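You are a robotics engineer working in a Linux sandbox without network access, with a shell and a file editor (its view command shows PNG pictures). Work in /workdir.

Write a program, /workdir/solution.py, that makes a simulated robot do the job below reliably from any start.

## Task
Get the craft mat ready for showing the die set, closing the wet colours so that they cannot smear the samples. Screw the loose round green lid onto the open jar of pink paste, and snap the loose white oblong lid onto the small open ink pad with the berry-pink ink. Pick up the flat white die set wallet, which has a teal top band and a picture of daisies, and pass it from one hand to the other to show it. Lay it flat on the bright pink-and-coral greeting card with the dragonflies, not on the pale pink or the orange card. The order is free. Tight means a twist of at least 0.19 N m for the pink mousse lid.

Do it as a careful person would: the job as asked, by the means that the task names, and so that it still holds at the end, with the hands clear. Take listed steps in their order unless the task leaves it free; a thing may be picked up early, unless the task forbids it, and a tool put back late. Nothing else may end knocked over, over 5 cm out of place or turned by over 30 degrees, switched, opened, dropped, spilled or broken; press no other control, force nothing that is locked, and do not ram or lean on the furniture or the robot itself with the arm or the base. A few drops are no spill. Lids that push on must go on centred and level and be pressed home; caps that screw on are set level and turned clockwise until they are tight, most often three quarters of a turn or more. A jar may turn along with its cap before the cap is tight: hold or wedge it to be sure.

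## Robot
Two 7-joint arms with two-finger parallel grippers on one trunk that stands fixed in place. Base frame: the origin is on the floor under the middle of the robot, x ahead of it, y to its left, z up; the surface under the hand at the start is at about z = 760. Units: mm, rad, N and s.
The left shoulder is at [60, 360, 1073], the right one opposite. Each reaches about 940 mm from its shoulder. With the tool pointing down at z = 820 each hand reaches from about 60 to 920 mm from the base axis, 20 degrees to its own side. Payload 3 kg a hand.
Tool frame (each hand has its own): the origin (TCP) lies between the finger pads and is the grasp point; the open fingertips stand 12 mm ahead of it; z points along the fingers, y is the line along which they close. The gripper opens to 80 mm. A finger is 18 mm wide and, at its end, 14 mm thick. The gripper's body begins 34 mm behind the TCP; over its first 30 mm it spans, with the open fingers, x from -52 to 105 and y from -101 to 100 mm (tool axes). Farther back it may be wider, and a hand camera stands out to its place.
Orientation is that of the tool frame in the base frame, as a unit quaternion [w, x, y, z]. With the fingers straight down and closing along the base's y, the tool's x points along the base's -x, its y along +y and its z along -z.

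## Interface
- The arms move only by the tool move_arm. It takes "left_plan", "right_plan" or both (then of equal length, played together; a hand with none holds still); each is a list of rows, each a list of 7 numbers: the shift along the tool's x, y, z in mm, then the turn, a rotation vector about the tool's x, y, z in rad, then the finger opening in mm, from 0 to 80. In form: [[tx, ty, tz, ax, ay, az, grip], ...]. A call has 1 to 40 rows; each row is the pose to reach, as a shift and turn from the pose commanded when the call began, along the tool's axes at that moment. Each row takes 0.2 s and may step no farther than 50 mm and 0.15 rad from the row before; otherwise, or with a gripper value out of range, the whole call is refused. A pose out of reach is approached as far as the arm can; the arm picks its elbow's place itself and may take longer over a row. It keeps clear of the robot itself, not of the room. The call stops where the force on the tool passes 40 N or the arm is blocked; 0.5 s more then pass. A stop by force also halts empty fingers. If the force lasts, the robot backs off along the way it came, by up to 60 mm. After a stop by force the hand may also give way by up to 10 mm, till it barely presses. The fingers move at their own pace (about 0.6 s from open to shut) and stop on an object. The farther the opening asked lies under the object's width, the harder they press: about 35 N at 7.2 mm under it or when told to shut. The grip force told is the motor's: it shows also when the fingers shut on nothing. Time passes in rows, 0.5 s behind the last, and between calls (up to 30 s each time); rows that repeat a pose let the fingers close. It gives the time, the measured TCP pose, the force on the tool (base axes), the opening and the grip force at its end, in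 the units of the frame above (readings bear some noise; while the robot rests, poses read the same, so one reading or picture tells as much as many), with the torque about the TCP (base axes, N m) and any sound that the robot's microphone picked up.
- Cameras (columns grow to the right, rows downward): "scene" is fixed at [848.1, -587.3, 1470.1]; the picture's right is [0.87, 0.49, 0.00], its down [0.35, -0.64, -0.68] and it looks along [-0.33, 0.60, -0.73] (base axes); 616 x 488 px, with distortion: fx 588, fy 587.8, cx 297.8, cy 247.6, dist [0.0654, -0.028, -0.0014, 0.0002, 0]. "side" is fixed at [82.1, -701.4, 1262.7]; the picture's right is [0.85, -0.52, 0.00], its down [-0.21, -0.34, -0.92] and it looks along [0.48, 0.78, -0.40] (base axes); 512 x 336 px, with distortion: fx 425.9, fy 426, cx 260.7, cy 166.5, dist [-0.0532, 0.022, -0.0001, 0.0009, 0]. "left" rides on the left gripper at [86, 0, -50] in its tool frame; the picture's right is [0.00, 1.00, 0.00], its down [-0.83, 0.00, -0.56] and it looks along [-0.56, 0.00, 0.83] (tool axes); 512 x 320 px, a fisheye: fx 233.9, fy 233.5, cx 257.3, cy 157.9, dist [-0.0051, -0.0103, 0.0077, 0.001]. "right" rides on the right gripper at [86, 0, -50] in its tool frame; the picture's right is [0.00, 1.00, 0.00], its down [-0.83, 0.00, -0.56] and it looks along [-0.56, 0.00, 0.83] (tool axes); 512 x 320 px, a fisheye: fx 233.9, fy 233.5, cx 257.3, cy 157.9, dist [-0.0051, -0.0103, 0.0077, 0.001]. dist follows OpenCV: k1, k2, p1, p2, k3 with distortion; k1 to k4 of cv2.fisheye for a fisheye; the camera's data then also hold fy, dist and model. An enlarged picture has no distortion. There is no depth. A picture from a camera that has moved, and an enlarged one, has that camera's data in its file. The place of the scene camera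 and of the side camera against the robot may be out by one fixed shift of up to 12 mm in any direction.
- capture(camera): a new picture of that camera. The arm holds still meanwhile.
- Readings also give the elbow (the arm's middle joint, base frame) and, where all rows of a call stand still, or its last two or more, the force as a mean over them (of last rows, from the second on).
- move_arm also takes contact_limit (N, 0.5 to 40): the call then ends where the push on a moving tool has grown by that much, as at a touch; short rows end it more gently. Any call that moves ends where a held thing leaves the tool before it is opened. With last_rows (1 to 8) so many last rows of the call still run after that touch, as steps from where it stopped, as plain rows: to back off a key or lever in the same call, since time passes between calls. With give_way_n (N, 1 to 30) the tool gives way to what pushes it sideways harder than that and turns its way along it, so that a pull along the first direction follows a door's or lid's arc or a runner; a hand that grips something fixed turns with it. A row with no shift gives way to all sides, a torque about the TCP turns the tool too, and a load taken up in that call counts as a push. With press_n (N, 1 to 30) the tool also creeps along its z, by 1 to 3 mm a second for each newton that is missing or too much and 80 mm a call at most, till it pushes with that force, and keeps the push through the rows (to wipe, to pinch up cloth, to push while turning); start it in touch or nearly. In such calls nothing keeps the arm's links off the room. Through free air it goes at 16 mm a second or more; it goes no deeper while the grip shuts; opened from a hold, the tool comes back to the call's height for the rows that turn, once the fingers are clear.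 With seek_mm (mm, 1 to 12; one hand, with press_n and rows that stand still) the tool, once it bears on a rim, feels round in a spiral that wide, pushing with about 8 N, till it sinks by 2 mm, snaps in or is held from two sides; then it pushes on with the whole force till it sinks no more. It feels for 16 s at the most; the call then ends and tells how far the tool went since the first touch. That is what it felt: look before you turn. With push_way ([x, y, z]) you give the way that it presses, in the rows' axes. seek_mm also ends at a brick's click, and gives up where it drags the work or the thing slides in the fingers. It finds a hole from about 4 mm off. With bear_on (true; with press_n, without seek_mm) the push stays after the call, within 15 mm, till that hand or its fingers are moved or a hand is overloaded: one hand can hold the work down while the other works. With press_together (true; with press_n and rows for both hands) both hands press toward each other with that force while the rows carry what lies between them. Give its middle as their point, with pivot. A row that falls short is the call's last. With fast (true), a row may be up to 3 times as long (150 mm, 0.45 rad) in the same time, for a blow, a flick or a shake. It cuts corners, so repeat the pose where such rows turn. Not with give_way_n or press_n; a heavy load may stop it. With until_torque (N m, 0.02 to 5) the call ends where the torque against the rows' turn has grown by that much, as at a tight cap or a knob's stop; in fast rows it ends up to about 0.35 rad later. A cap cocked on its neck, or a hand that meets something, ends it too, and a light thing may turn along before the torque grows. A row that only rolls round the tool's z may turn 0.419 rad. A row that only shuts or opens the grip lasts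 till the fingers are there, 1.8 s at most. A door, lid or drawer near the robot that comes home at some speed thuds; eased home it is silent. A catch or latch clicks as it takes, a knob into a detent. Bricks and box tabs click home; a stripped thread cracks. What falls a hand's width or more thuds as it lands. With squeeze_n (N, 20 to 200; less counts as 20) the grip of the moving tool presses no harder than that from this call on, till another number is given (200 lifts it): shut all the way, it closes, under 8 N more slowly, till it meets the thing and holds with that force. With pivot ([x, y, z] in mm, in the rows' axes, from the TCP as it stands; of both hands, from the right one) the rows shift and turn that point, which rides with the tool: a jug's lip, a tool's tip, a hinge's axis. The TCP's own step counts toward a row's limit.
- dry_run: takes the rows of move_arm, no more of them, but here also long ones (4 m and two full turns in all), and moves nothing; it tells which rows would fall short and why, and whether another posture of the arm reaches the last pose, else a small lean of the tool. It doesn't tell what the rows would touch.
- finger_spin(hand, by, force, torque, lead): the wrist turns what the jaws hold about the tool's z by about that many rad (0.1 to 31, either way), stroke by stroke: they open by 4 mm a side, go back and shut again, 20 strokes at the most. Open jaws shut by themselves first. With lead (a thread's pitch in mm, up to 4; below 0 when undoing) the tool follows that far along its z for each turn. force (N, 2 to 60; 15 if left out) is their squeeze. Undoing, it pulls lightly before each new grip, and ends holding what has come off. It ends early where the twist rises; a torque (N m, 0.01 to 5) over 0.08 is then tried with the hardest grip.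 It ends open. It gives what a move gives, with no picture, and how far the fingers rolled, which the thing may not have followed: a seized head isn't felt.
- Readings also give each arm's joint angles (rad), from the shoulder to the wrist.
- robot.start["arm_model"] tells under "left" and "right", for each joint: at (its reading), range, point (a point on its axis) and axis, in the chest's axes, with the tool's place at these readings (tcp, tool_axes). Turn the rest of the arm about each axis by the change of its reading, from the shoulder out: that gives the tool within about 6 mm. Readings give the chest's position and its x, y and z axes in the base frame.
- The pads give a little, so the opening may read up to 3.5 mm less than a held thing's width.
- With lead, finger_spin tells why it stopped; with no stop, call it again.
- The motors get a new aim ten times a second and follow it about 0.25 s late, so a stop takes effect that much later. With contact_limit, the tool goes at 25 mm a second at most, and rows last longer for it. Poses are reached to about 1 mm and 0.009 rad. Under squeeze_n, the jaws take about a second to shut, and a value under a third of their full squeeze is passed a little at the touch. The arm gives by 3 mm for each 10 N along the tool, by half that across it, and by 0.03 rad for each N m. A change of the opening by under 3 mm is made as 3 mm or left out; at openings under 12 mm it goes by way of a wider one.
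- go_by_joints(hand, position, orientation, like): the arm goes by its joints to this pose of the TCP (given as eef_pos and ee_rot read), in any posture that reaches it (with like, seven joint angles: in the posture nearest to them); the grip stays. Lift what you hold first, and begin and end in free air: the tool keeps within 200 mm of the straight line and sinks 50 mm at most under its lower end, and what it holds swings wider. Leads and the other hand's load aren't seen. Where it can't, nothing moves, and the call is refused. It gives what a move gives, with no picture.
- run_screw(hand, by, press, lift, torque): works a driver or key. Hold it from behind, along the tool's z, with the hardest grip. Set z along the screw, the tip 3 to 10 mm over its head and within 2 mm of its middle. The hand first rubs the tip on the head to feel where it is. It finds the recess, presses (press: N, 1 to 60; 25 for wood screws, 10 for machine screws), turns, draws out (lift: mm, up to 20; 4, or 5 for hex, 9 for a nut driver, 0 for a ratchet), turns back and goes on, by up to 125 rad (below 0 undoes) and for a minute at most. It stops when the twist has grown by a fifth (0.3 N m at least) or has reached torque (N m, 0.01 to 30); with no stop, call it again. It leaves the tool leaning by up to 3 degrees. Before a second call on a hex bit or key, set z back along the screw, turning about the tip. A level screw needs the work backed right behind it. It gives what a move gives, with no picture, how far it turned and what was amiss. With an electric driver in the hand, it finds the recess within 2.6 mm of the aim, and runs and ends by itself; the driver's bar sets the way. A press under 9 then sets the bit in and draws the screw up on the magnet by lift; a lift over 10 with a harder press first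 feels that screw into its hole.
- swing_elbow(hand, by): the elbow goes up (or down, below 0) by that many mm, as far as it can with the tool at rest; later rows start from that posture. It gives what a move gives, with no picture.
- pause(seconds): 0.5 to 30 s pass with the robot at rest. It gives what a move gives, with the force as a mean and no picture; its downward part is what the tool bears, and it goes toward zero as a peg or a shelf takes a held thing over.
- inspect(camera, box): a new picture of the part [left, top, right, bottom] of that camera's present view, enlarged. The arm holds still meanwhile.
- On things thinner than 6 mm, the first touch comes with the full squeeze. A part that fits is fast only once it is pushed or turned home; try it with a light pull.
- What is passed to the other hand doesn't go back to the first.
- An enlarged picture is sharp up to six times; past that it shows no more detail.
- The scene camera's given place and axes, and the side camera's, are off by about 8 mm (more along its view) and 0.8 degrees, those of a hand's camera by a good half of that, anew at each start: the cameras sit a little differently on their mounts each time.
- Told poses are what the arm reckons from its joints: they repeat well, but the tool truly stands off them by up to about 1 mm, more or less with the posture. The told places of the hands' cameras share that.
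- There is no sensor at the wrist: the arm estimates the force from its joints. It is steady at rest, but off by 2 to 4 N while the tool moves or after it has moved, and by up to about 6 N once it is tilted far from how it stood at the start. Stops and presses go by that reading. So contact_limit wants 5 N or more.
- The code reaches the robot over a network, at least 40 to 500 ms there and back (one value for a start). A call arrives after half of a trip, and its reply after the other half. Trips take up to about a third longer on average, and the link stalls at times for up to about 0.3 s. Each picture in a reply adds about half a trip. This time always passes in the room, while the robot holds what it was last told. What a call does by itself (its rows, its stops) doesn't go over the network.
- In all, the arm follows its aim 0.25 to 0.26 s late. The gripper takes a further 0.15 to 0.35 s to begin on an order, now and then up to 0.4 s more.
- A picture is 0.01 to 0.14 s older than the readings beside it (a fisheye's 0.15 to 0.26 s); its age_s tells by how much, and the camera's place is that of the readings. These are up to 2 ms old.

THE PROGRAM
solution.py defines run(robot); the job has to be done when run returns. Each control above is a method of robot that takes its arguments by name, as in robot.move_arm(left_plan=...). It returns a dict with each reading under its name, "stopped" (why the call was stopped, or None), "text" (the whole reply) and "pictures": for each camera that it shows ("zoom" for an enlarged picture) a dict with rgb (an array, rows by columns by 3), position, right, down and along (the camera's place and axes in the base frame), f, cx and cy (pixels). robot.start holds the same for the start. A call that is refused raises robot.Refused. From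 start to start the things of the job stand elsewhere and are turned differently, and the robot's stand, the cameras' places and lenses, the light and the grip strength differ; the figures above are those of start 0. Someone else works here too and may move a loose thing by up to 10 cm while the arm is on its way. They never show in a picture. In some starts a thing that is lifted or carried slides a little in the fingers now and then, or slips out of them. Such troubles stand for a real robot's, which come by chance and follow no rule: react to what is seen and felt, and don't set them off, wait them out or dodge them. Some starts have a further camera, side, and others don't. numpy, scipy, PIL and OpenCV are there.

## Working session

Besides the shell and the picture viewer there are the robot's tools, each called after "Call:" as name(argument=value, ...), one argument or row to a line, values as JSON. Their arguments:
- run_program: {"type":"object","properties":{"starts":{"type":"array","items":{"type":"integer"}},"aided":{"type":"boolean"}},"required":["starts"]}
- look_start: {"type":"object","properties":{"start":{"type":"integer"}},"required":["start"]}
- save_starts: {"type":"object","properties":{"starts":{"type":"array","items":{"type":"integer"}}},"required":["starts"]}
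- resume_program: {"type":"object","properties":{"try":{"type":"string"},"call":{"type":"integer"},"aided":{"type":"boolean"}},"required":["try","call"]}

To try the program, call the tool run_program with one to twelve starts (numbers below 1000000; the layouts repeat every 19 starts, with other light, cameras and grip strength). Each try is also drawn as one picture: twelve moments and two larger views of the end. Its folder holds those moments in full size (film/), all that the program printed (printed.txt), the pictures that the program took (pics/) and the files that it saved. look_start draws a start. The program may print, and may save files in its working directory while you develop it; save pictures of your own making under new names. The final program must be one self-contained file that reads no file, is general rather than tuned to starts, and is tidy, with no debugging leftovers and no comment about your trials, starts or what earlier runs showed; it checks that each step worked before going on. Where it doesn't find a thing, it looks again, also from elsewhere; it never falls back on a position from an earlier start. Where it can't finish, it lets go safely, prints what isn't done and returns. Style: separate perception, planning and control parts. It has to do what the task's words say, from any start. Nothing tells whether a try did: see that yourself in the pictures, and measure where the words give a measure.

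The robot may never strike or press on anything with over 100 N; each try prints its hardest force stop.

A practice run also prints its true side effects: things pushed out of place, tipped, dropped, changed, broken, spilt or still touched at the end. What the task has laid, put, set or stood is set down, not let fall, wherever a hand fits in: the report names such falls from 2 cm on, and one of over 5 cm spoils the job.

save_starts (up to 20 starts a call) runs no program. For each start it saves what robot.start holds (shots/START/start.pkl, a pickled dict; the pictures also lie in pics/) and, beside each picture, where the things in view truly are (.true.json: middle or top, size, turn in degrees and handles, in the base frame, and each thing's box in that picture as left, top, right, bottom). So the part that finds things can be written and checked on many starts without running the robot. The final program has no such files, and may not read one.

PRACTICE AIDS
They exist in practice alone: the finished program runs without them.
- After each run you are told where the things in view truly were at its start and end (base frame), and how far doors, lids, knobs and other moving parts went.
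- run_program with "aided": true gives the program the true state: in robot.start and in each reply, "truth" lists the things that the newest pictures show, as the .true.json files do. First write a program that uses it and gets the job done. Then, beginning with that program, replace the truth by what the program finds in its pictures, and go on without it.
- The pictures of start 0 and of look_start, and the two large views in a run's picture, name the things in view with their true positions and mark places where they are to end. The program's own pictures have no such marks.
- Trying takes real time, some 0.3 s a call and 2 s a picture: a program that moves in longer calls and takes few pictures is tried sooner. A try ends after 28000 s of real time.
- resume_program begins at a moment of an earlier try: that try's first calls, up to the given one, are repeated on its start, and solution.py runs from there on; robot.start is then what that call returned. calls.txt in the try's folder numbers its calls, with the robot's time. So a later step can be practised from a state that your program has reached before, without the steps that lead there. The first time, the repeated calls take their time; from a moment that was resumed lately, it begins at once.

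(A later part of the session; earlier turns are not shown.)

View /workdir/pics/v.png

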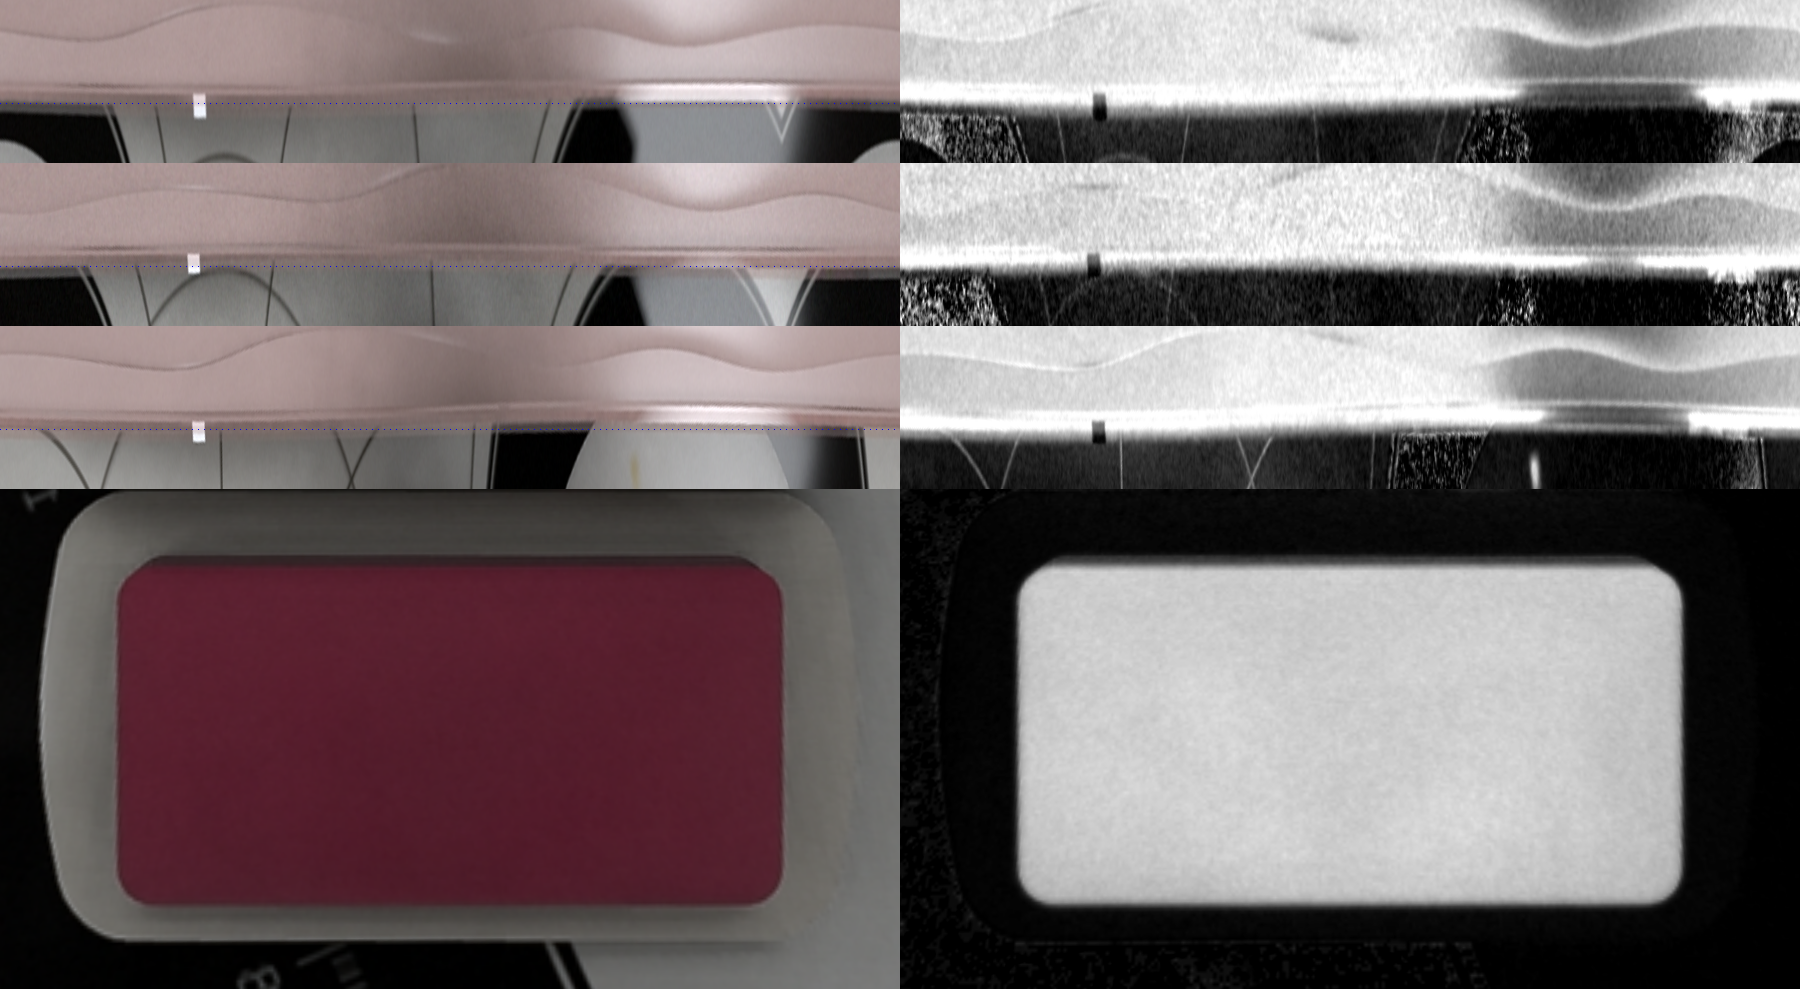

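```bash
cd /workdir && ls . src dev runs && cat src/a_geometry.py src/b_perception.py
```

```text
.:
dev
pics
runs
shots
solution.py
src
start0
tools_list.py

dev:
c1.py
c10.py
c2.py
c3.py
c4.py
c5.py
c6.py
c7.py
c8.py
c9.py
data.py
e1.py
e2.py
e3.py
e4.py
e5.py
e6.py
kin0.py
lib0.py
lib1.py
mont.py
mounts.pkl
pv.py
show.py
t1.py
t2.py

runs:
002_start0
003_start0
004_start0
005_start0
006_start0
006_start1
006_start10
006_start11
006_start2
006_start3
006_start4
006_start5
006_start6
006_start7
006_start8
006_start9
007_start20
007_start34
008_start38
008_start41
008_start44
008_start46
008_start49
008_start55

src:
a_geometry.py
b_perception.py
c_things.py
import itertools
from dataclasses import dataclass

import cv2
import numpy as np
from scipy import ndimage
from scipy.optimize import least_squares
from scipy.spatial.transform import Rotation

# ======================================================================================
# Geometry (mm and rad; poses are in the base frame unless said otherwise)
# ======================================================================================

UP = np.array([0.0, 0.0, 1.0])
TABLE_Z = 760.0
rad = np.radians


def unit(vector):
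    return np.asarray(vector, float) / np.linalg.norm(vector)


def turn(vector):
    """Rotation matrix of a rotation vector."""
    return Rotation.from_rotvec(vector).as_matrix()


def turn_vector(matrix):
    return Rotation.from_matrix(matrix).as_rotvec()


def heading(angle):
    return np.array([np.cos(angle), np.sin(angle), 0.0])


def axes_from(z, y):
    """Axes with this z, and with y as near to the given one as can be."""
    z = unit(z)
    y = unit(y - np.dot(y, z) * z)
    return np.column_stack([np.cross(y, z), y, z])


def leaning(azimuth, lean):
    """Tool axes pointing down, with the camera towards azimuth and the fingers leant that way."""
    out = heading(azimuth)
    return axes_from(out * np.sin(lean) - UP * np.cos(lean), np.cross(out, UP))


@dataclass
class Pose:
    p: np.ndarray
    R: np.ndarray

    @staticmethod
    def level(x, y, z, yaw):
        return Pose(np.array([x, y, z], float), turn(yaw * UP))

    def __matmul__(self, other):
        return Pose(self.apply(other.p), self.R @ other.R)

    def apply(self, points):
        return np.asarray(points, float) @ self.R.T + self.p

    def inverse(self):
        return Pose(-self.R.T @ self.p, self.R.T)

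    def shifted(self, shift):
        return Pose(self.p + shift, self.R)

    def raised(self, height):
        return self.shifted(height * UP)

    def changed(self, change):
        """Shifted by change[:3] and turned by change[3:], both in its own axes."""
        return self @ Pose(change[:3], turn(change[3:]))

    @property
    def yaw(self):
        return np.arctan2(self.R[1, 0], self.R[0, 0])

    @property
    def tilt(self):
        return np.arccos(np.clip(self.R[2, 2], -1, 1))


# The hand camera in the tool frame; its axes are the picture's right, down and along.
CAMERA = Pose(np.array([86.0, 0.0, -50.0]), axes_from([-np.sin(rad(34)), 0.0, np.cos(rad(34))], np.array([-1.0, 0.0, 0.0])))


# ======================================================================================
# Perception: pictures
# ======================================================================================

class View:
    """A picture of a hand camera, plain (fisheye) or enlarged (pinhole), with the fingers' opening."""

    def __init__(self, picture, opening, mount=np.zeros(6), cast=np.ones(3)):
        self.picture = picture
        self.opening = opening
        self.told = Pose(np.array(picture["position"], float), axes_from(picture["along"], np.array(picture["down"])))
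        self.camera = self.told.changed(mount)
        self.rgb = picture["rgb"].astype(np.float32) / np.float32(cast)
        self.focal = np.array([picture["f"], picture.get("fy", picture["f"])])
        self.centre = np.array([picture["cx"], picture["cy"]])
        self.fisheye = picture.get("dist") if picture.get("model") == "fisheye" else None

    def project(self, points):
        local = self.camera.inverse().apply(points)
        if self.fisheye is None:
            return local[..., :2] / np.maximum(local[..., 2:], 1e-3) * self.focal + self.centre
        radius = np.hypot(local[..., :1], local[..., 1:2]) + 1e-9
        angle = np.arctan2(radius, local[..., 2:])
        angle = angle * np.polyval([*self.fisheye[::-1], 1.0], angle ** 2)
        return local[..., :2] / radius * angle * self.focal + self.centre

    def unobstructed(self, points):
        """Which points lie in the lens's field and not behind the hand's own fingers or body."""
        local = self.camera.inverse().apply(points)
        free = local[..., 2] > np.cos(rad(60)) * np.linalg.norm(local, axis=-1)
        ray = local @ CAMERA.R.T
        for face in (10.0, -10.0):
            share = (face - CAMERA.p[0]) / np.minimum(ray[..., 0], -1e-6)
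            aside = np.abs(share * ray[..., 1]) - self.opening / 2
            ahead = CAMERA.p[2] + share * ray[..., 2]
            free &= (share > 1) | ~((ahead < -26) | ((ahead < 14) & (aside > -3) & (aside < 32)))
        return free

    def sample(self, image, points):
        """The image's values at a 2D array of points in the room, and where they are valid."""
        pixels = self.project(points).astype(np.float32)
        inside = np.all((pixels >= 1) & (pixels <= np.array(image.shape[1::-1]) - 2), axis=-1)
        return cv2.remap(image, pixels, None, cv2.INTER_LINEAR), inside & self.unobstructed(points)


def plane_points(frame, half, step):
    """A grid in the frame's xy plane: columns go along its x, rows along its y."""
    x, y = (np.arange(-h, h + step / 2, step) for h in np.broadcast_to(half, 2))
    return frame.apply(np.stack([*np.meshgrid(x, y), np.zeros((len(y), len(x)))], axis=-1))


def colour_cast(pictures):
    """The camera's colour of grey, taken from the bright parts of its pictures (mostly the table)."""
    pixels = np.concatenate([picture["rgb"][:200, 100:-100].reshape(-1, 3) for picture in pictures]).astype(float)
    bright = pixels[(pixels.min(axis=1) > np.median(pixels.min(axis=1))) & (pixels.max(axis=1) < 245)]
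    return np.median(bright / bright[:, 1:2], axis=0)


def chroma(rgb):
    """Red and blue against green, free of the brightness."""
    level = rgb.mean(axis=-1) + 15
    return (rgb[..., 0] - rgb[..., 1]) / level, (rgb[..., 2] - rgb[..., 1]) / level


def colour_filter(hue, width, rise, fall=(8.0, 9.0)):
    """A filter that gives 1 within width of a hue (degrees), where the strength lies between the two ramps."""
    def passes(rgb):
        red, blue = chroma(cv2.GaussianBlur(rgb, None, 0.6))
        strength = np.hypot(red, blue)
        off = np.abs((np.degrees(np.arctan2(blue, red)) - hue + 180) % 360 - 180)
        return np.float32(np.clip(2 - off / width, 0, 1) * np.interp(strength, [*rise, *fall], [0, 1, 1, 0]))
    return passes


def redness(rgb):
    return chroma(rgb)[0]


def darkness(rgb):
    return -rgb[..., 1]


# ======================================================================================
# Perception: finding and measuring flat patterns
# ======================================================================================

@dataclass
class Patch:
    """A polygon on a thing's top face. It runs counter-clockwise round what the colour filter shows
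    brighter, clockwise round a hole; depth is the height of a side in the same colour."""
    corners: np.ndarray
    value: float = 1.0
    depth: float = 0.0
    closed: bool = True


def oblong(x, y, length, width, radius=0.0):
    corners = []
    for quarter, (sx, sy) in enumerate([(1, 1), (-1, 1), (-1, -1), (1, -1)]):
        middle = np.array([x + sx * (length / 2 - radius), y + sy * (width / 2 - radius)])
        steps = np.linspace(0, 1, 4) if radius else [0]
        corners += [middle + radius * heading((quarter + s) * np.pi / 2)[:2] for s in steps]
    return np.array(corners)


def disc(radius):
    return radius * np.array([heading(a)[:2] for a in np.linspace(0, 2 * np.pi, 120, endpoint=False)])


@dataclass
class Pattern:
    """What a top face looks like through a colour filter, with a blank margin round it."""
    colour: callable
    patches: list
    margin: float = 5.0

    @property
    def radius(self):
        return max(np.linalg.norm(patch.corners, axis=1).max() for patch in self.patches)

    def template(self, yaw, step):
        """The pattern drawn at this yaw, and the mask of the patches with their margin."""
        half = int((self.radius + self.margin) / step) + 2
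        drawn, covered = np.zeros((2, 6 * half + 3, 6 * half + 3), np.float32)
        for patch in self.patches:
            corners = np.int32(np.round((patch.corners @ turn(yaw * UP)[:2, :2].T / step + half) * 3 + 1))
            cv2.fillPoly(drawn, [corners], patch.value)
            cv2.fillPoly(covered, [corners], 1.0)
        drawn, covered = (cv2.resize(a, (2 * half + 1,) * 2, interpolation=cv2.INTER_AREA) for a in (drawn, covered))
        return drawn, np.float32(ndimage.distance_transform_edt(covered < 0.5) <= self.margin / step)

    def edges(self):
        """Points along the outlines, the normals towards their darker side, and their depths."""
        outlines = [np.vstack([p.corners, p.corners[:1]]) if p.closed else p.corners for p in self.patches]
        spacing = sum(np.linalg.norm(np.diff(outline, axis=0), axis=1).sum() for outline in outlines) / 240
        rows = []
        for patch, outline in zip(self.patches, outlines):
            for a, b in zip(outline, outline[1:]):
                count = int(round(np.linalg.norm(b - a) / spacing))
                normal = np.cross([*unit(b - a), 0], UP)
                rows += [[*(a + (b - a) * (k + 1) / (count + 1)), 0, *normal, patch.depth] for k in range(count)]
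        rows = np.array(rows)
        return rows[:, :3], rows[:, 3:6], rows[:, 6]


def search(views, pattern, frames, half, step, yaws):
    """Slides and turns the pattern over the frames' planes. Returns its best pose and score (1 is a full match)."""
    images = [pattern.colour(view.rgb) for view in views]
    templates = [pattern.template(yaw, step) for yaw in yaws]
    best, best_score = None, -np.inf
    for frame in frames:
        grid = plane_points(frame, np.add(half, pattern.radius + pattern.margin), step)
        total, weights = np.zeros((2, *grid.shape[:2]), np.float32)
        for view, image in zip(views, images):
            values, valid = view.sample(image, grid)
            sight = view.camera.p - grid
            weight = valid * ((sight @ frame.R[:, 2]) ** 2 / np.sum(sight ** 2, axis=-1)) ** 3
            total += weight * values
            weights += weight
        seen = total / np.maximum(weights, 1e-9)
        for yaw, (drawn, mask) in zip(yaws, templates):
            overlap = cv2.filter2D(seen, -1, drawn, borderType=cv2.BORDER_CONSTANT)
            present = cv2.filter2D(seen ** 2, -1, mask, borderType=cv2.BORDER_CONSTANT)
            score = (2 * overlap - present) / np.sum(drawn ** 2)
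            if score.max() > best_score:
                best_score = float(score.max())
                best = Pose(grid[np.unravel_index(score.argmax(), score.shape)], frame.R @ turn(yaw * UP))
    return best, best_score


def find_edges(view, image, pattern_edges, pose, reach):
    """Looks for each edge point within reach of where the pose puts it.

    Returns the points that were found, their normals, their pixels and the picture's way across the edge.
    """
    points, normals, depths = pattern_edges
    side_seen = np.sum((pose.inverse().apply(view.camera.p) - points) * normals, axis=1) > 0
    rim = points - np.outer(depths * side_seen, UP)
    offsets = np.arange(-24, 25) * reach / 16
    profiles, valid = view.sample(image, pose.apply(rim[:, None] + offsets[:, None] * normals[:, None]))
    slope = -ndimage.gaussian_filter1d(profiles, 2.5, order=1, mode="nearest")
    peak = 8 + slope[:, 8:-8].argmax(axis=1)
    before, top, after = (slope[np.arange(len(rim)), peak + k] for k in (-1, 0, 1))
    use = valid.all(axis=1) & (top > 1e-4) & (top >= before) & (top >= after)
    if use.sum() < 12:
        return None
    use &= top > 0.2 * np.median(top[use])
    shift = offsets[peak] + (after - before) / np.maximum(2 * top - before - after, 1e-9) * reach / 32
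    edge = (rim + shift[:, None] * normals)[use]
    pixels = view.project(pose.apply(edge))
    along = view.project(pose.apply(edge + 0.1 * np.cross(UP, normals[use]))) - pixels
    return rim[use], normals[use], pixels, along[:, ::-1] * [1, -1] / np.linalg.norm(along, axis=1, keepdims=True)


def refine(views, pattern, start, spread, reaches):
    """Fits the pattern's edges to the views; spread tells how far each of the pose's six numbers may be off.

    Returns the pose, and the share of the edges that lie in place in the view that shows most of them.
    """
    edges = pattern.edges()
    images = [pattern.colour(view.rgb) for view in views]
    spread = np.array([*spread, 0.5])  # the seventh number lets all patches swell, as blur makes them
    scaled = np.zeros(7)
    for reach in reaches:
        pose = start.changed((scaled * spread)[:6])
        found = [(view, find_edges(view, image, edges, pose, reach)) for view, image in zip(views, images)]
        found = [(view, *hits) for view, hits in found if hits]
        if not found:
            return start, 0.0

        def misses(x):
            moved, swell = start.changed((x * spread)[:6]), x[6] * spread[6]
            return [np.sum((view.project(moved.apply(rim + swell * normals)) - pixels) * across, axis=1)
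                    for view, rim, normals, pixels, across in found]

        for _ in range(4):
            off = np.concatenate(misses(scaled))
            noise = max(1.5 * np.median(np.abs(off)), 0.3)
            weight = 0.4 / noise / (1 + (off / (2.5 * noise)) ** 2)
            scaled = least_squares(lambda x: np.append(np.concatenate(misses(x)) * weight, x), scaled, method="lm").x
    in_place = max(np.sum(np.abs(off) < 2.0) for off in misses(scaled))
    global DBG; DBG=(scaled[6]*spread[6],noise)  #DEV
    return start.changed((scaled * spread)[:6]), in_place / len(edges[0])


# ======================================================================================
# Perception: how a hand camera truly sits on its mount
# ======================================================================================

FINGER_CORNER = 49.0  # the outer corners of the open finger pads, either side of FINGER_FACE
FINGER_FACE = Pose(np.array([9.0, 0.65, 9.9]), axes_from([1, 0, 0], UP))
FINGER_PADS = Pattern(darkness, [Patch(np.array([[0, -13], [0, 0], [-8, 0]]) + [FINGER_CORNER, 0], closed=False),
                                 Patch(np.array([[8, 0], [0, 0], [0, -13]]) - [FINGER_CORNER, 0], closed=False)])


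def finger_face(views):
    """Where the open finger pads appear, in the camera's frame, or None. Only they are dark in every view."""
    view = View({**views[0].picture, "rgb": np.max([other.picture["rgb"] for other in views], axis=0)}, np.inf)
    told = view.told @ CAMERA.inverse() @ FINGER_FACE
    starts = [told.changed(np.array([x, y, 0, 0, 0, 0])) for x in (-5, 5) for y in (-8, 0, 8)]
    fits = [refine([view], FINGER_PADS, start, [5, 5, 8, 1e-4, 1e-4, 0.02], (10, 5, 2, 1.2)) for start in starts]
    face, share = max(fits, key=lambda fit: fit[1])
    return view.told.inverse() @ face if share > 0.85 else None


def match_features(views):
    """For pairs of views, the rays (each in its camera's frame) along which both see the same feature."""
    grid = plane_points(Pose.level(600, 0, TABLE_Z, 0), (400, 520), 1.0)
    sift = cv2.SIFT_create(2500, contrastThreshold=0.012)
    found = []
    for view in views:
        grey, valid = view.sample(view.rgb[..., 1].copy(), grid)
        valid &= np.linalg.norm(grid - view.camera.p, axis=-1) < 600
        grey = np.clip(grey * 200 / np.percentile(grey[valid], 90), 0, 255).astype(np.uint8)
        keys = sift.detect(grey, ndimage.binary_erosion(valid, iterations=8).astype(np.uint8))
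        upright = {key.pt: cv2.KeyPoint(*key.pt, key.size, 0, key.response, key.octave) for key in keys}
        keys, marks = sift.compute(grey, list(upright.values()))
        rays = view.told.inverse().apply(np.reshape([[*key.pt, 0.0] for key in keys], (-1, 3)) + grid[0, 0])
        found.append((rays / np.linalg.norm(rays, axis=1, keepdims=True), marks))
    pairs = []
    for (i, (a, marks_a)), (j, (b, marks_b)) in itertools.combinations(enumerate(found), 2):
        matches = cv2.BFMatcher().knnMatch(marks_a, marks_b, k=2) if min(len(a), len(b)) > 8 else []
        good = [best for best, second in matches if best.distance < 0.7 * second.distance]
        if len(good) >= 8:
            pairs.append((i, j, a[[m.queryIdx for m in good]], b[[m.trainIdx for m in good]]))
    return pairs


def calibrate_mount(views):
    """The change of the camera's told pose that makes the views' rays meet and puts the fingers in place."""
    pairs = match_features(views)
    face = finger_face(views)
    corners = [[-FINGER_CORNER, 0, 0], [FINGER_CORNER, 0, 0]]
    true_corners = (CAMERA.inverse() @ FINGER_FACE).apply(corners)

    def finger_misses(change):
        if face is None:
            return np.zeros(4)
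        seen, meant = face.apply(corners), (true_corners - change[:3]) @ turn(change[3:6])
        return (meant[:, :2] - seen[:, :2] * meant[:, 2:] / seen[:, 2:]).ravel()

    def ray_misses(change):
        """By how many mrad each pair of rays misses the plane through both cameras."""
        cameras = [view.told.changed(change[:6] + own) for view, own in zip(views, change[6:].reshape(-1, 6))]
        angles = [np.zeros(1)]
        for i, j, a, b in pairs:
            base = unit(cameras[j].p - cameras[i].p)
            a, b = a @ cameras[i].R.T, b @ cameras[j].R.T
            angles.append(np.cross(a, b) @ base / np.sqrt(2 - (a @ base) ** 2 - (b @ base) ** 2))
        return 1000 * np.concatenate(angles)

    # Six numbers for the mount, and six small ones for the arm's own error at each view.
    spread = np.concatenate([np.repeat([6.0, 0.008], 3), np.tile(np.repeat([0.4, 0.0007], 3), len(views))])
    scaled = np.zeros(len(spread))
    for noise in (30, 15, 8, 4, 2, 2):
        weight = 1.5 / noise / (1 + (ray_misses(scaled * spread) / noise) ** 2)
        scaled = least_squares(lambda x: np.concatenate([ray_misses(x * spread) * weight,
                                                         finger_misses(x * spread) / 0.1, x]), scaled, method="lm").x
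    return (scaled * spread)[:6]
```

```bash
cd /workdir && cat src/c_things.py dev/lib1.py dev/kin0.py
```

```text
# ======================================================================================
# Perception: the things of the job. A thing's pose is that of the middle of its top face.
# ======================================================================================

@dataclass
class Thing:
    name: str
    size: tuple  # length, width, height
    rough: Pattern  # for finding it
    fine: Pattern  # for measuring it
    period: float  # the turn after which it looks the same (0 if it is round)
    enough: float = 0.45  # the least score of the rough pattern

    @property
    def radius(self):
        return np.hypot(*self.size[:2]) / 2 if self.size[0] != self.size[1] else self.size[0] / 2

    def yaws(self, step):
        return np.arange(0, max(self.period, step) - 1e-6, step)


SWATCHES = [Patch(oblong(3.25 + 8.35 * i, 8.35 * j, 7.17, 7.17), 0.62 + 0.14 * (j - i))
            for i in (-1, 0, 1) for j in (-1, 0, 1)]
PAD_LID = Thing("white lid", (68.5, 39, 12), Pattern(colour_filter(16, 6, (0.0, 0.8)), SWATCHES, 7),
                Pattern(redness, SWATCHES), 2 * np.pi)
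FELT = [Patch(oblong(0, 0, 54.5, 27.9, 3), depth=5)]
INK_PAD = Thing("open ink pad", (67, 39, 13), Pattern(colour_filter(15, 7, (0.25, 0.5)), FELT, 4),
                Pattern(redness, FELT), np.pi)
JAR_LID = Thing("green lid", (67, 67, 13.5),
                Pattern(colour_filter(-170, 14, (0.04, 0.11), (0.33, 0.45)),
                        [Patch(disc(33), depth=11), Patch(oblong(0, 0, 33.5, 42.4)[::-1], 0.0)]),
                Pattern(darkness, [Patch(oblong(0, 0, 33.5, 42.4)), Patch(oblong(0, 0, 32.4, 41.3)[::-1])]), np.pi)
JAR = Thing("open jar", (66, 66, 36),
            Pattern(colour_filter(0, 18, (0.025, 0.07), (0.17, 0.25)), [Patch(disc(31), depth=12)], 12),
            Pattern(colour_filter(0, 60, (0.0, 0.14)), [Patch(disc(30.3))]), 0.0)
WALLET_PRINT = [Patch(oblong(84.4, 0, 36.2, 150)), Patch(oblong(-0.8, 25.8, 107.8, 73.4), 0.7)]
WALLET = Thing("wallet", (205, 150, 4), Pattern(colour_filter(166, 14, (0.06, 0.3)), WALLET_PRINT, 12),
               Pattern(colour_filter(166, 40, (0.0, 0.5)), WALLET_PRINT), 2 * np.pi)
CARD_PRINT = Pattern(colour_filter(14, 17, (0.3, 0.55)), [Patch(oblong(0, 0, 173, 124))], 12)
CARD = Thing("dragonfly card", (181, 133, 5), CARD_PRINT, CARD_PRINT, np.pi)

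LYING = [3, 3, 4, 1e-4, 1e-4, 0.1]  # how far a fit may move a thing that lies level


def find_thing(views, thing, middle=(600, 0), half=(400, 520), floors=(TABLE_Z + 3,)):
    """The pose of a thing that lies level on one of these floors within the area, or None."""
    frames = [Pose.level(*middle, floor + thing.size[2], 0) for floor in floors]
    step = max(thing.rough.radius / 25, 1.2)
    pose, score = search(views, thing.rough, frames, half, step, thing.yaws(rad(10)))
    global SCORE; SCORE=score  #DEV
    if score < thing.enough:
        return None
    near = sorted(views, key=lambda view: np.linalg.norm(view.camera.p - pose.p))[:5]
    spread = np.multiply(LYING, [step, step, step, 1, 1, 1])
    return refine(near, thing.rough, pose, spread, step * np.array([3, 2, 1.5]))[0]
import pickle, time
import numpy as np, cv2
from scipy.spatial.transform import Rotation as Rot
np.set_printoptions(precision=2, suppress=True, linewidth=200)
def unit(v):
    v=np.asarray(v,float); return v/np.linalg.norm(v)
def rotv(v): return Rot.from_rotvec(v).as_matrix()
def rz(a): return rotv([0,0,a])
def ry(a): return rotv([0,a,0])
def rx(a): return rotv([a,0,0])
def logr(R): return Rot.from_matrix(R).as_rotvec()
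def q2R(q): return Rot.from_quat([q[1],q[2],q[3],q[0]]).as_matrix()
def R2q(R):
    x,y,z,w=Rot.from_matrix(R).as_quat(); return [float(w),float(x),float(y),float(z)]
DOWN=np.diag([-1.,1,-1])
D=np.radians
class Bot:
    def __init__(s,robot):
        s.r=robot; s.last=robot.start; s.n=0
        s.cmd={h:s.pose(h) for h in ('left','right')}
        s.g={h:(80.0 if robot.start[h+'_grip_width']>78 else None) for h in ('left','right')}
    def pose(s,h): return np.array(s.last[h+'_eef_pos'],float), q2R(s.last[h+'_ee_rot'])
    def call(s,name,**k):
        r=getattr(s.r,name)(**k)
        if 'left_eef_pos' in r: s.last=r
        return r
    def rep(s,h,tag=''):
        l=s.last; p,R=s.pose(h)
        print(tag,h,'t',l['time'],'p',p,'dp',p-s.cmd[h][0],'dR',logr(R@s.cmd[h][1].T)*1000,'F',l[h+'_force'],'T',l[h+'_wrist_torque'],'w',l[h+'_grip_width'],l[h+'_finger_force'],'q',l[h+'_joint angles'],'stop',l.get('stopped'),l.get('sound',''))
    def extra(s):
        print('   ', [x for x in s.last['text'].split('\n') if not x.startswith(('left_','right_','time','chest'))])
    def path(s,h,poses,grip=None,**k):
        p0,R0=s.cmd[h]
        if grip is not None and np.isscalar(grip): s.g[h]=grip; grip=None
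        rows=[]
        for i,(p,R) in enumerate(poses):
            g=s.g[h] if grip is None else grip[i]
            rows.append([float(x) for x in (*(R0.T@(p-p0)),*logr(R0.T@R),g)])
        if grip is not None: s.g[h]=grip[-1]
        r=s.call('move_arm',**{h+'_plan':rows},**k)
        s.cmd[h]=(np.array(poses[-1][0],float),poses[-1][1])
        if r['stopped']:
            print('STOP',r['stopped'][:200]); s.cmd[h]=s.pose(h)
        return r
    def joints(s,h,p,R,like=None):
        k={} if like is None else dict(like=[float(x) for x in like])
        r=s.call('go_by_joints',hand=h,position=[float(x) for x in p],orientation=R2q(R),**k)
        s.cmd[h]=(np.array(p,float),R)
        if r['stopped']: print('STOP',r['stopped'])
        return r
    def tr(s,*keys,cam='scene'):
        r=s.r.capture(camera=cam); print('   TRUE',[(t['name'],t['centre'],t.get('yaw'),t.get('tilt'),t.get('foot_top_z'),t.get('now')) for t in r['truth'] if any(k in t['name'] for k in keys)])
        return r['pictures'][cam]
    def go(s,h,p=None,R=None,grip=None,step=40,astep=0.12,hold=0,**k):
        while True:
            p0,R0=s.cmd[h]
            p1=p0 if p is None else np.array(p,float); R1=R0 if R is None else R
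            w=logr(R0.T@R1)
            n=int(max(1,np.ceil(np.linalg.norm(p1-p0)/step),np.ceil(np.linalg.norm(w)/astep)))
            P=[(p0+(p1-p0)*i/n,R0@rotv(w*i/n)) for i in range(1,n+1)]+[(p1,R1)]*hold
            r=s.path(h,P[:40],grip,**k)
            if len(P)<=40 or r['stopped']: return r
    def grip(s,h,g,n=1,**k):
        s.g[h]=g
        return s.call('move_arm',**{h+'_plan':[[0,0,0,0,0,0,g]]*n},**k)
    def snap(s,cam,name):
        r=s.r.capture(camera=cam); pic=r['pictures'][cam]
        s.save(pic,name,r); return pic
    def save(s,pic,name,r=None):
        pickle.dump(dict(pic=pic,state={k:v for k,v in s.last.items() if k!='pictures'},truth=(r or {}).get('truth')),open(f'{name}.pkl','wb'))
    def zoom(s,cam,pic,X,half,name):
        u,v=project(pic,np.array([X],float))[0]
        H,W=pic['rgb'].shape[:2]
        box=[int(max(0,u-half)),int(max(0,v-half)),int(min(W,u+half)),int(min(H,v+half))]
        r=s.r.inspect(camera=cam,box=box); z=r['pictures']['zoom']; s.save(z,name,r)
        print('zoom',box,{k:(v.shape if k=='rgb' else v) for k,v in z.items()})
        return z
def project(c,X):
    d=np.asarray(X,float)-c['position']
    x,y,z=d@c['right'],d@c['down'],d@c['along']
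    k=c.get('dist'); fy=c.get('fy',c['f'])
    if c.get('model')=='fisheye':
        r=np.hypot(x,y)+1e-9; t=np.arctan2(r,z); t2=t*t
        s=t*(1+t2*(k[0]+t2*(k[1]+t2*(k[2]+t2*k[3]))))/r
        a,b=x*s,y*s
    else:
        a,b=x/z,y/z
        if k is not None:
            r2=a*a+b*b; m=1+r2*(k[0]+r2*(k[1]+r2*k[4]))
            a,b=a*m+2*k[2]*a*b+k[3]*(r2+2*a*a), b*m+k[2]*(r2+2*b*b)+2*k[3]*a*b
    return np.stack([c['f']*a+c['cx'],fy*b+c['cy']],-1)
def truth(r):
    t=r.get('truth') or []
    if isinstance(t,dict): t=t.get('things',t)
    return {x['name']:x for x in t}
class Arm:
    def __init__(s,start,h):
        m=start['arm_model'][h]; c=np.array(start['chest position']); A=np.array(start['chest axes']).T
        s.at=np.array(m['at']); s.lo,s.hi=np.array(m['range']).T
        s.pt=np.array(m['point'])@A.T+c; s.ax=np.array(m['axis'])@A.T; s.ax/=np.linalg.norm(s.ax,axis=1)[:,None]
        s.p0=A@np.array(m['tcp'])+c; s.R0=Rot.from_matrix(A@np.array(m['tool_axes']).T).as_matrix()
    def fk(s,q):
        R=np.eye(3);t=np.zeros(3);P=[];A=[]
        Rs=Rot.from_rotvec(s.ax*(q-s.at)[:,None]).as_matrix()
        for i in range(7):
            P.append(R@s.pt[i]+t);A.append(R@s.ax[i])
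            t=t+R@(s.pt[i]-Rs[i]@s.pt[i]);R=R@Rs[i]
        return R@s.p0+t,R@s.R0,np.array(P),np.array(A)
    def ik(s,p,R,q,margin=0.05,it=80,pull=0.0):
        q=np.array(q,float)
        for _ in range(it):
            pp,RR,P,A=s.fk(q)
            e=np.r_[(p-pp)/300,logr(R@RR.T)]
            if np.abs(e).max()<1e-4: return q
            J=np.vstack([np.cross(A,pp-P).T/300,A.T])
            free=np.ones(7,bool)
            for _ in range(3):
                Jf=J*free
                dq=Jf.T@np.linalg.solve(Jf@Jf.T+1e-3*np.eye(6),e)
                bad=((q<=s.lo+margin+1e-6)&(dq<0))|((q>=s.hi-margin-1e-6)&(dq>0))
                if not bad.any(): break
                free&=~bad
            dq*=min(1,0.4/np.abs(dq).max())
            q=np.clip(q+dq,s.lo+margin,s.hi-margin)
        return None
    def sols(s,p,R,n=30):
        rng=np.random.default_rng(0); out=[]
        for i in range(n):
            q=s.ik(np.array(p,float),R,s.lo+(s.hi-s.lo)*rng.uniform(.15,.85,7))
            if q is not None: out.append(q)
        return out
def frame(z,y):
    z=unit(z); y=unit(np.array(y,float)-np.dot(y,z)*z); return np.column_stack([np.cross(y,z),y,z])
```

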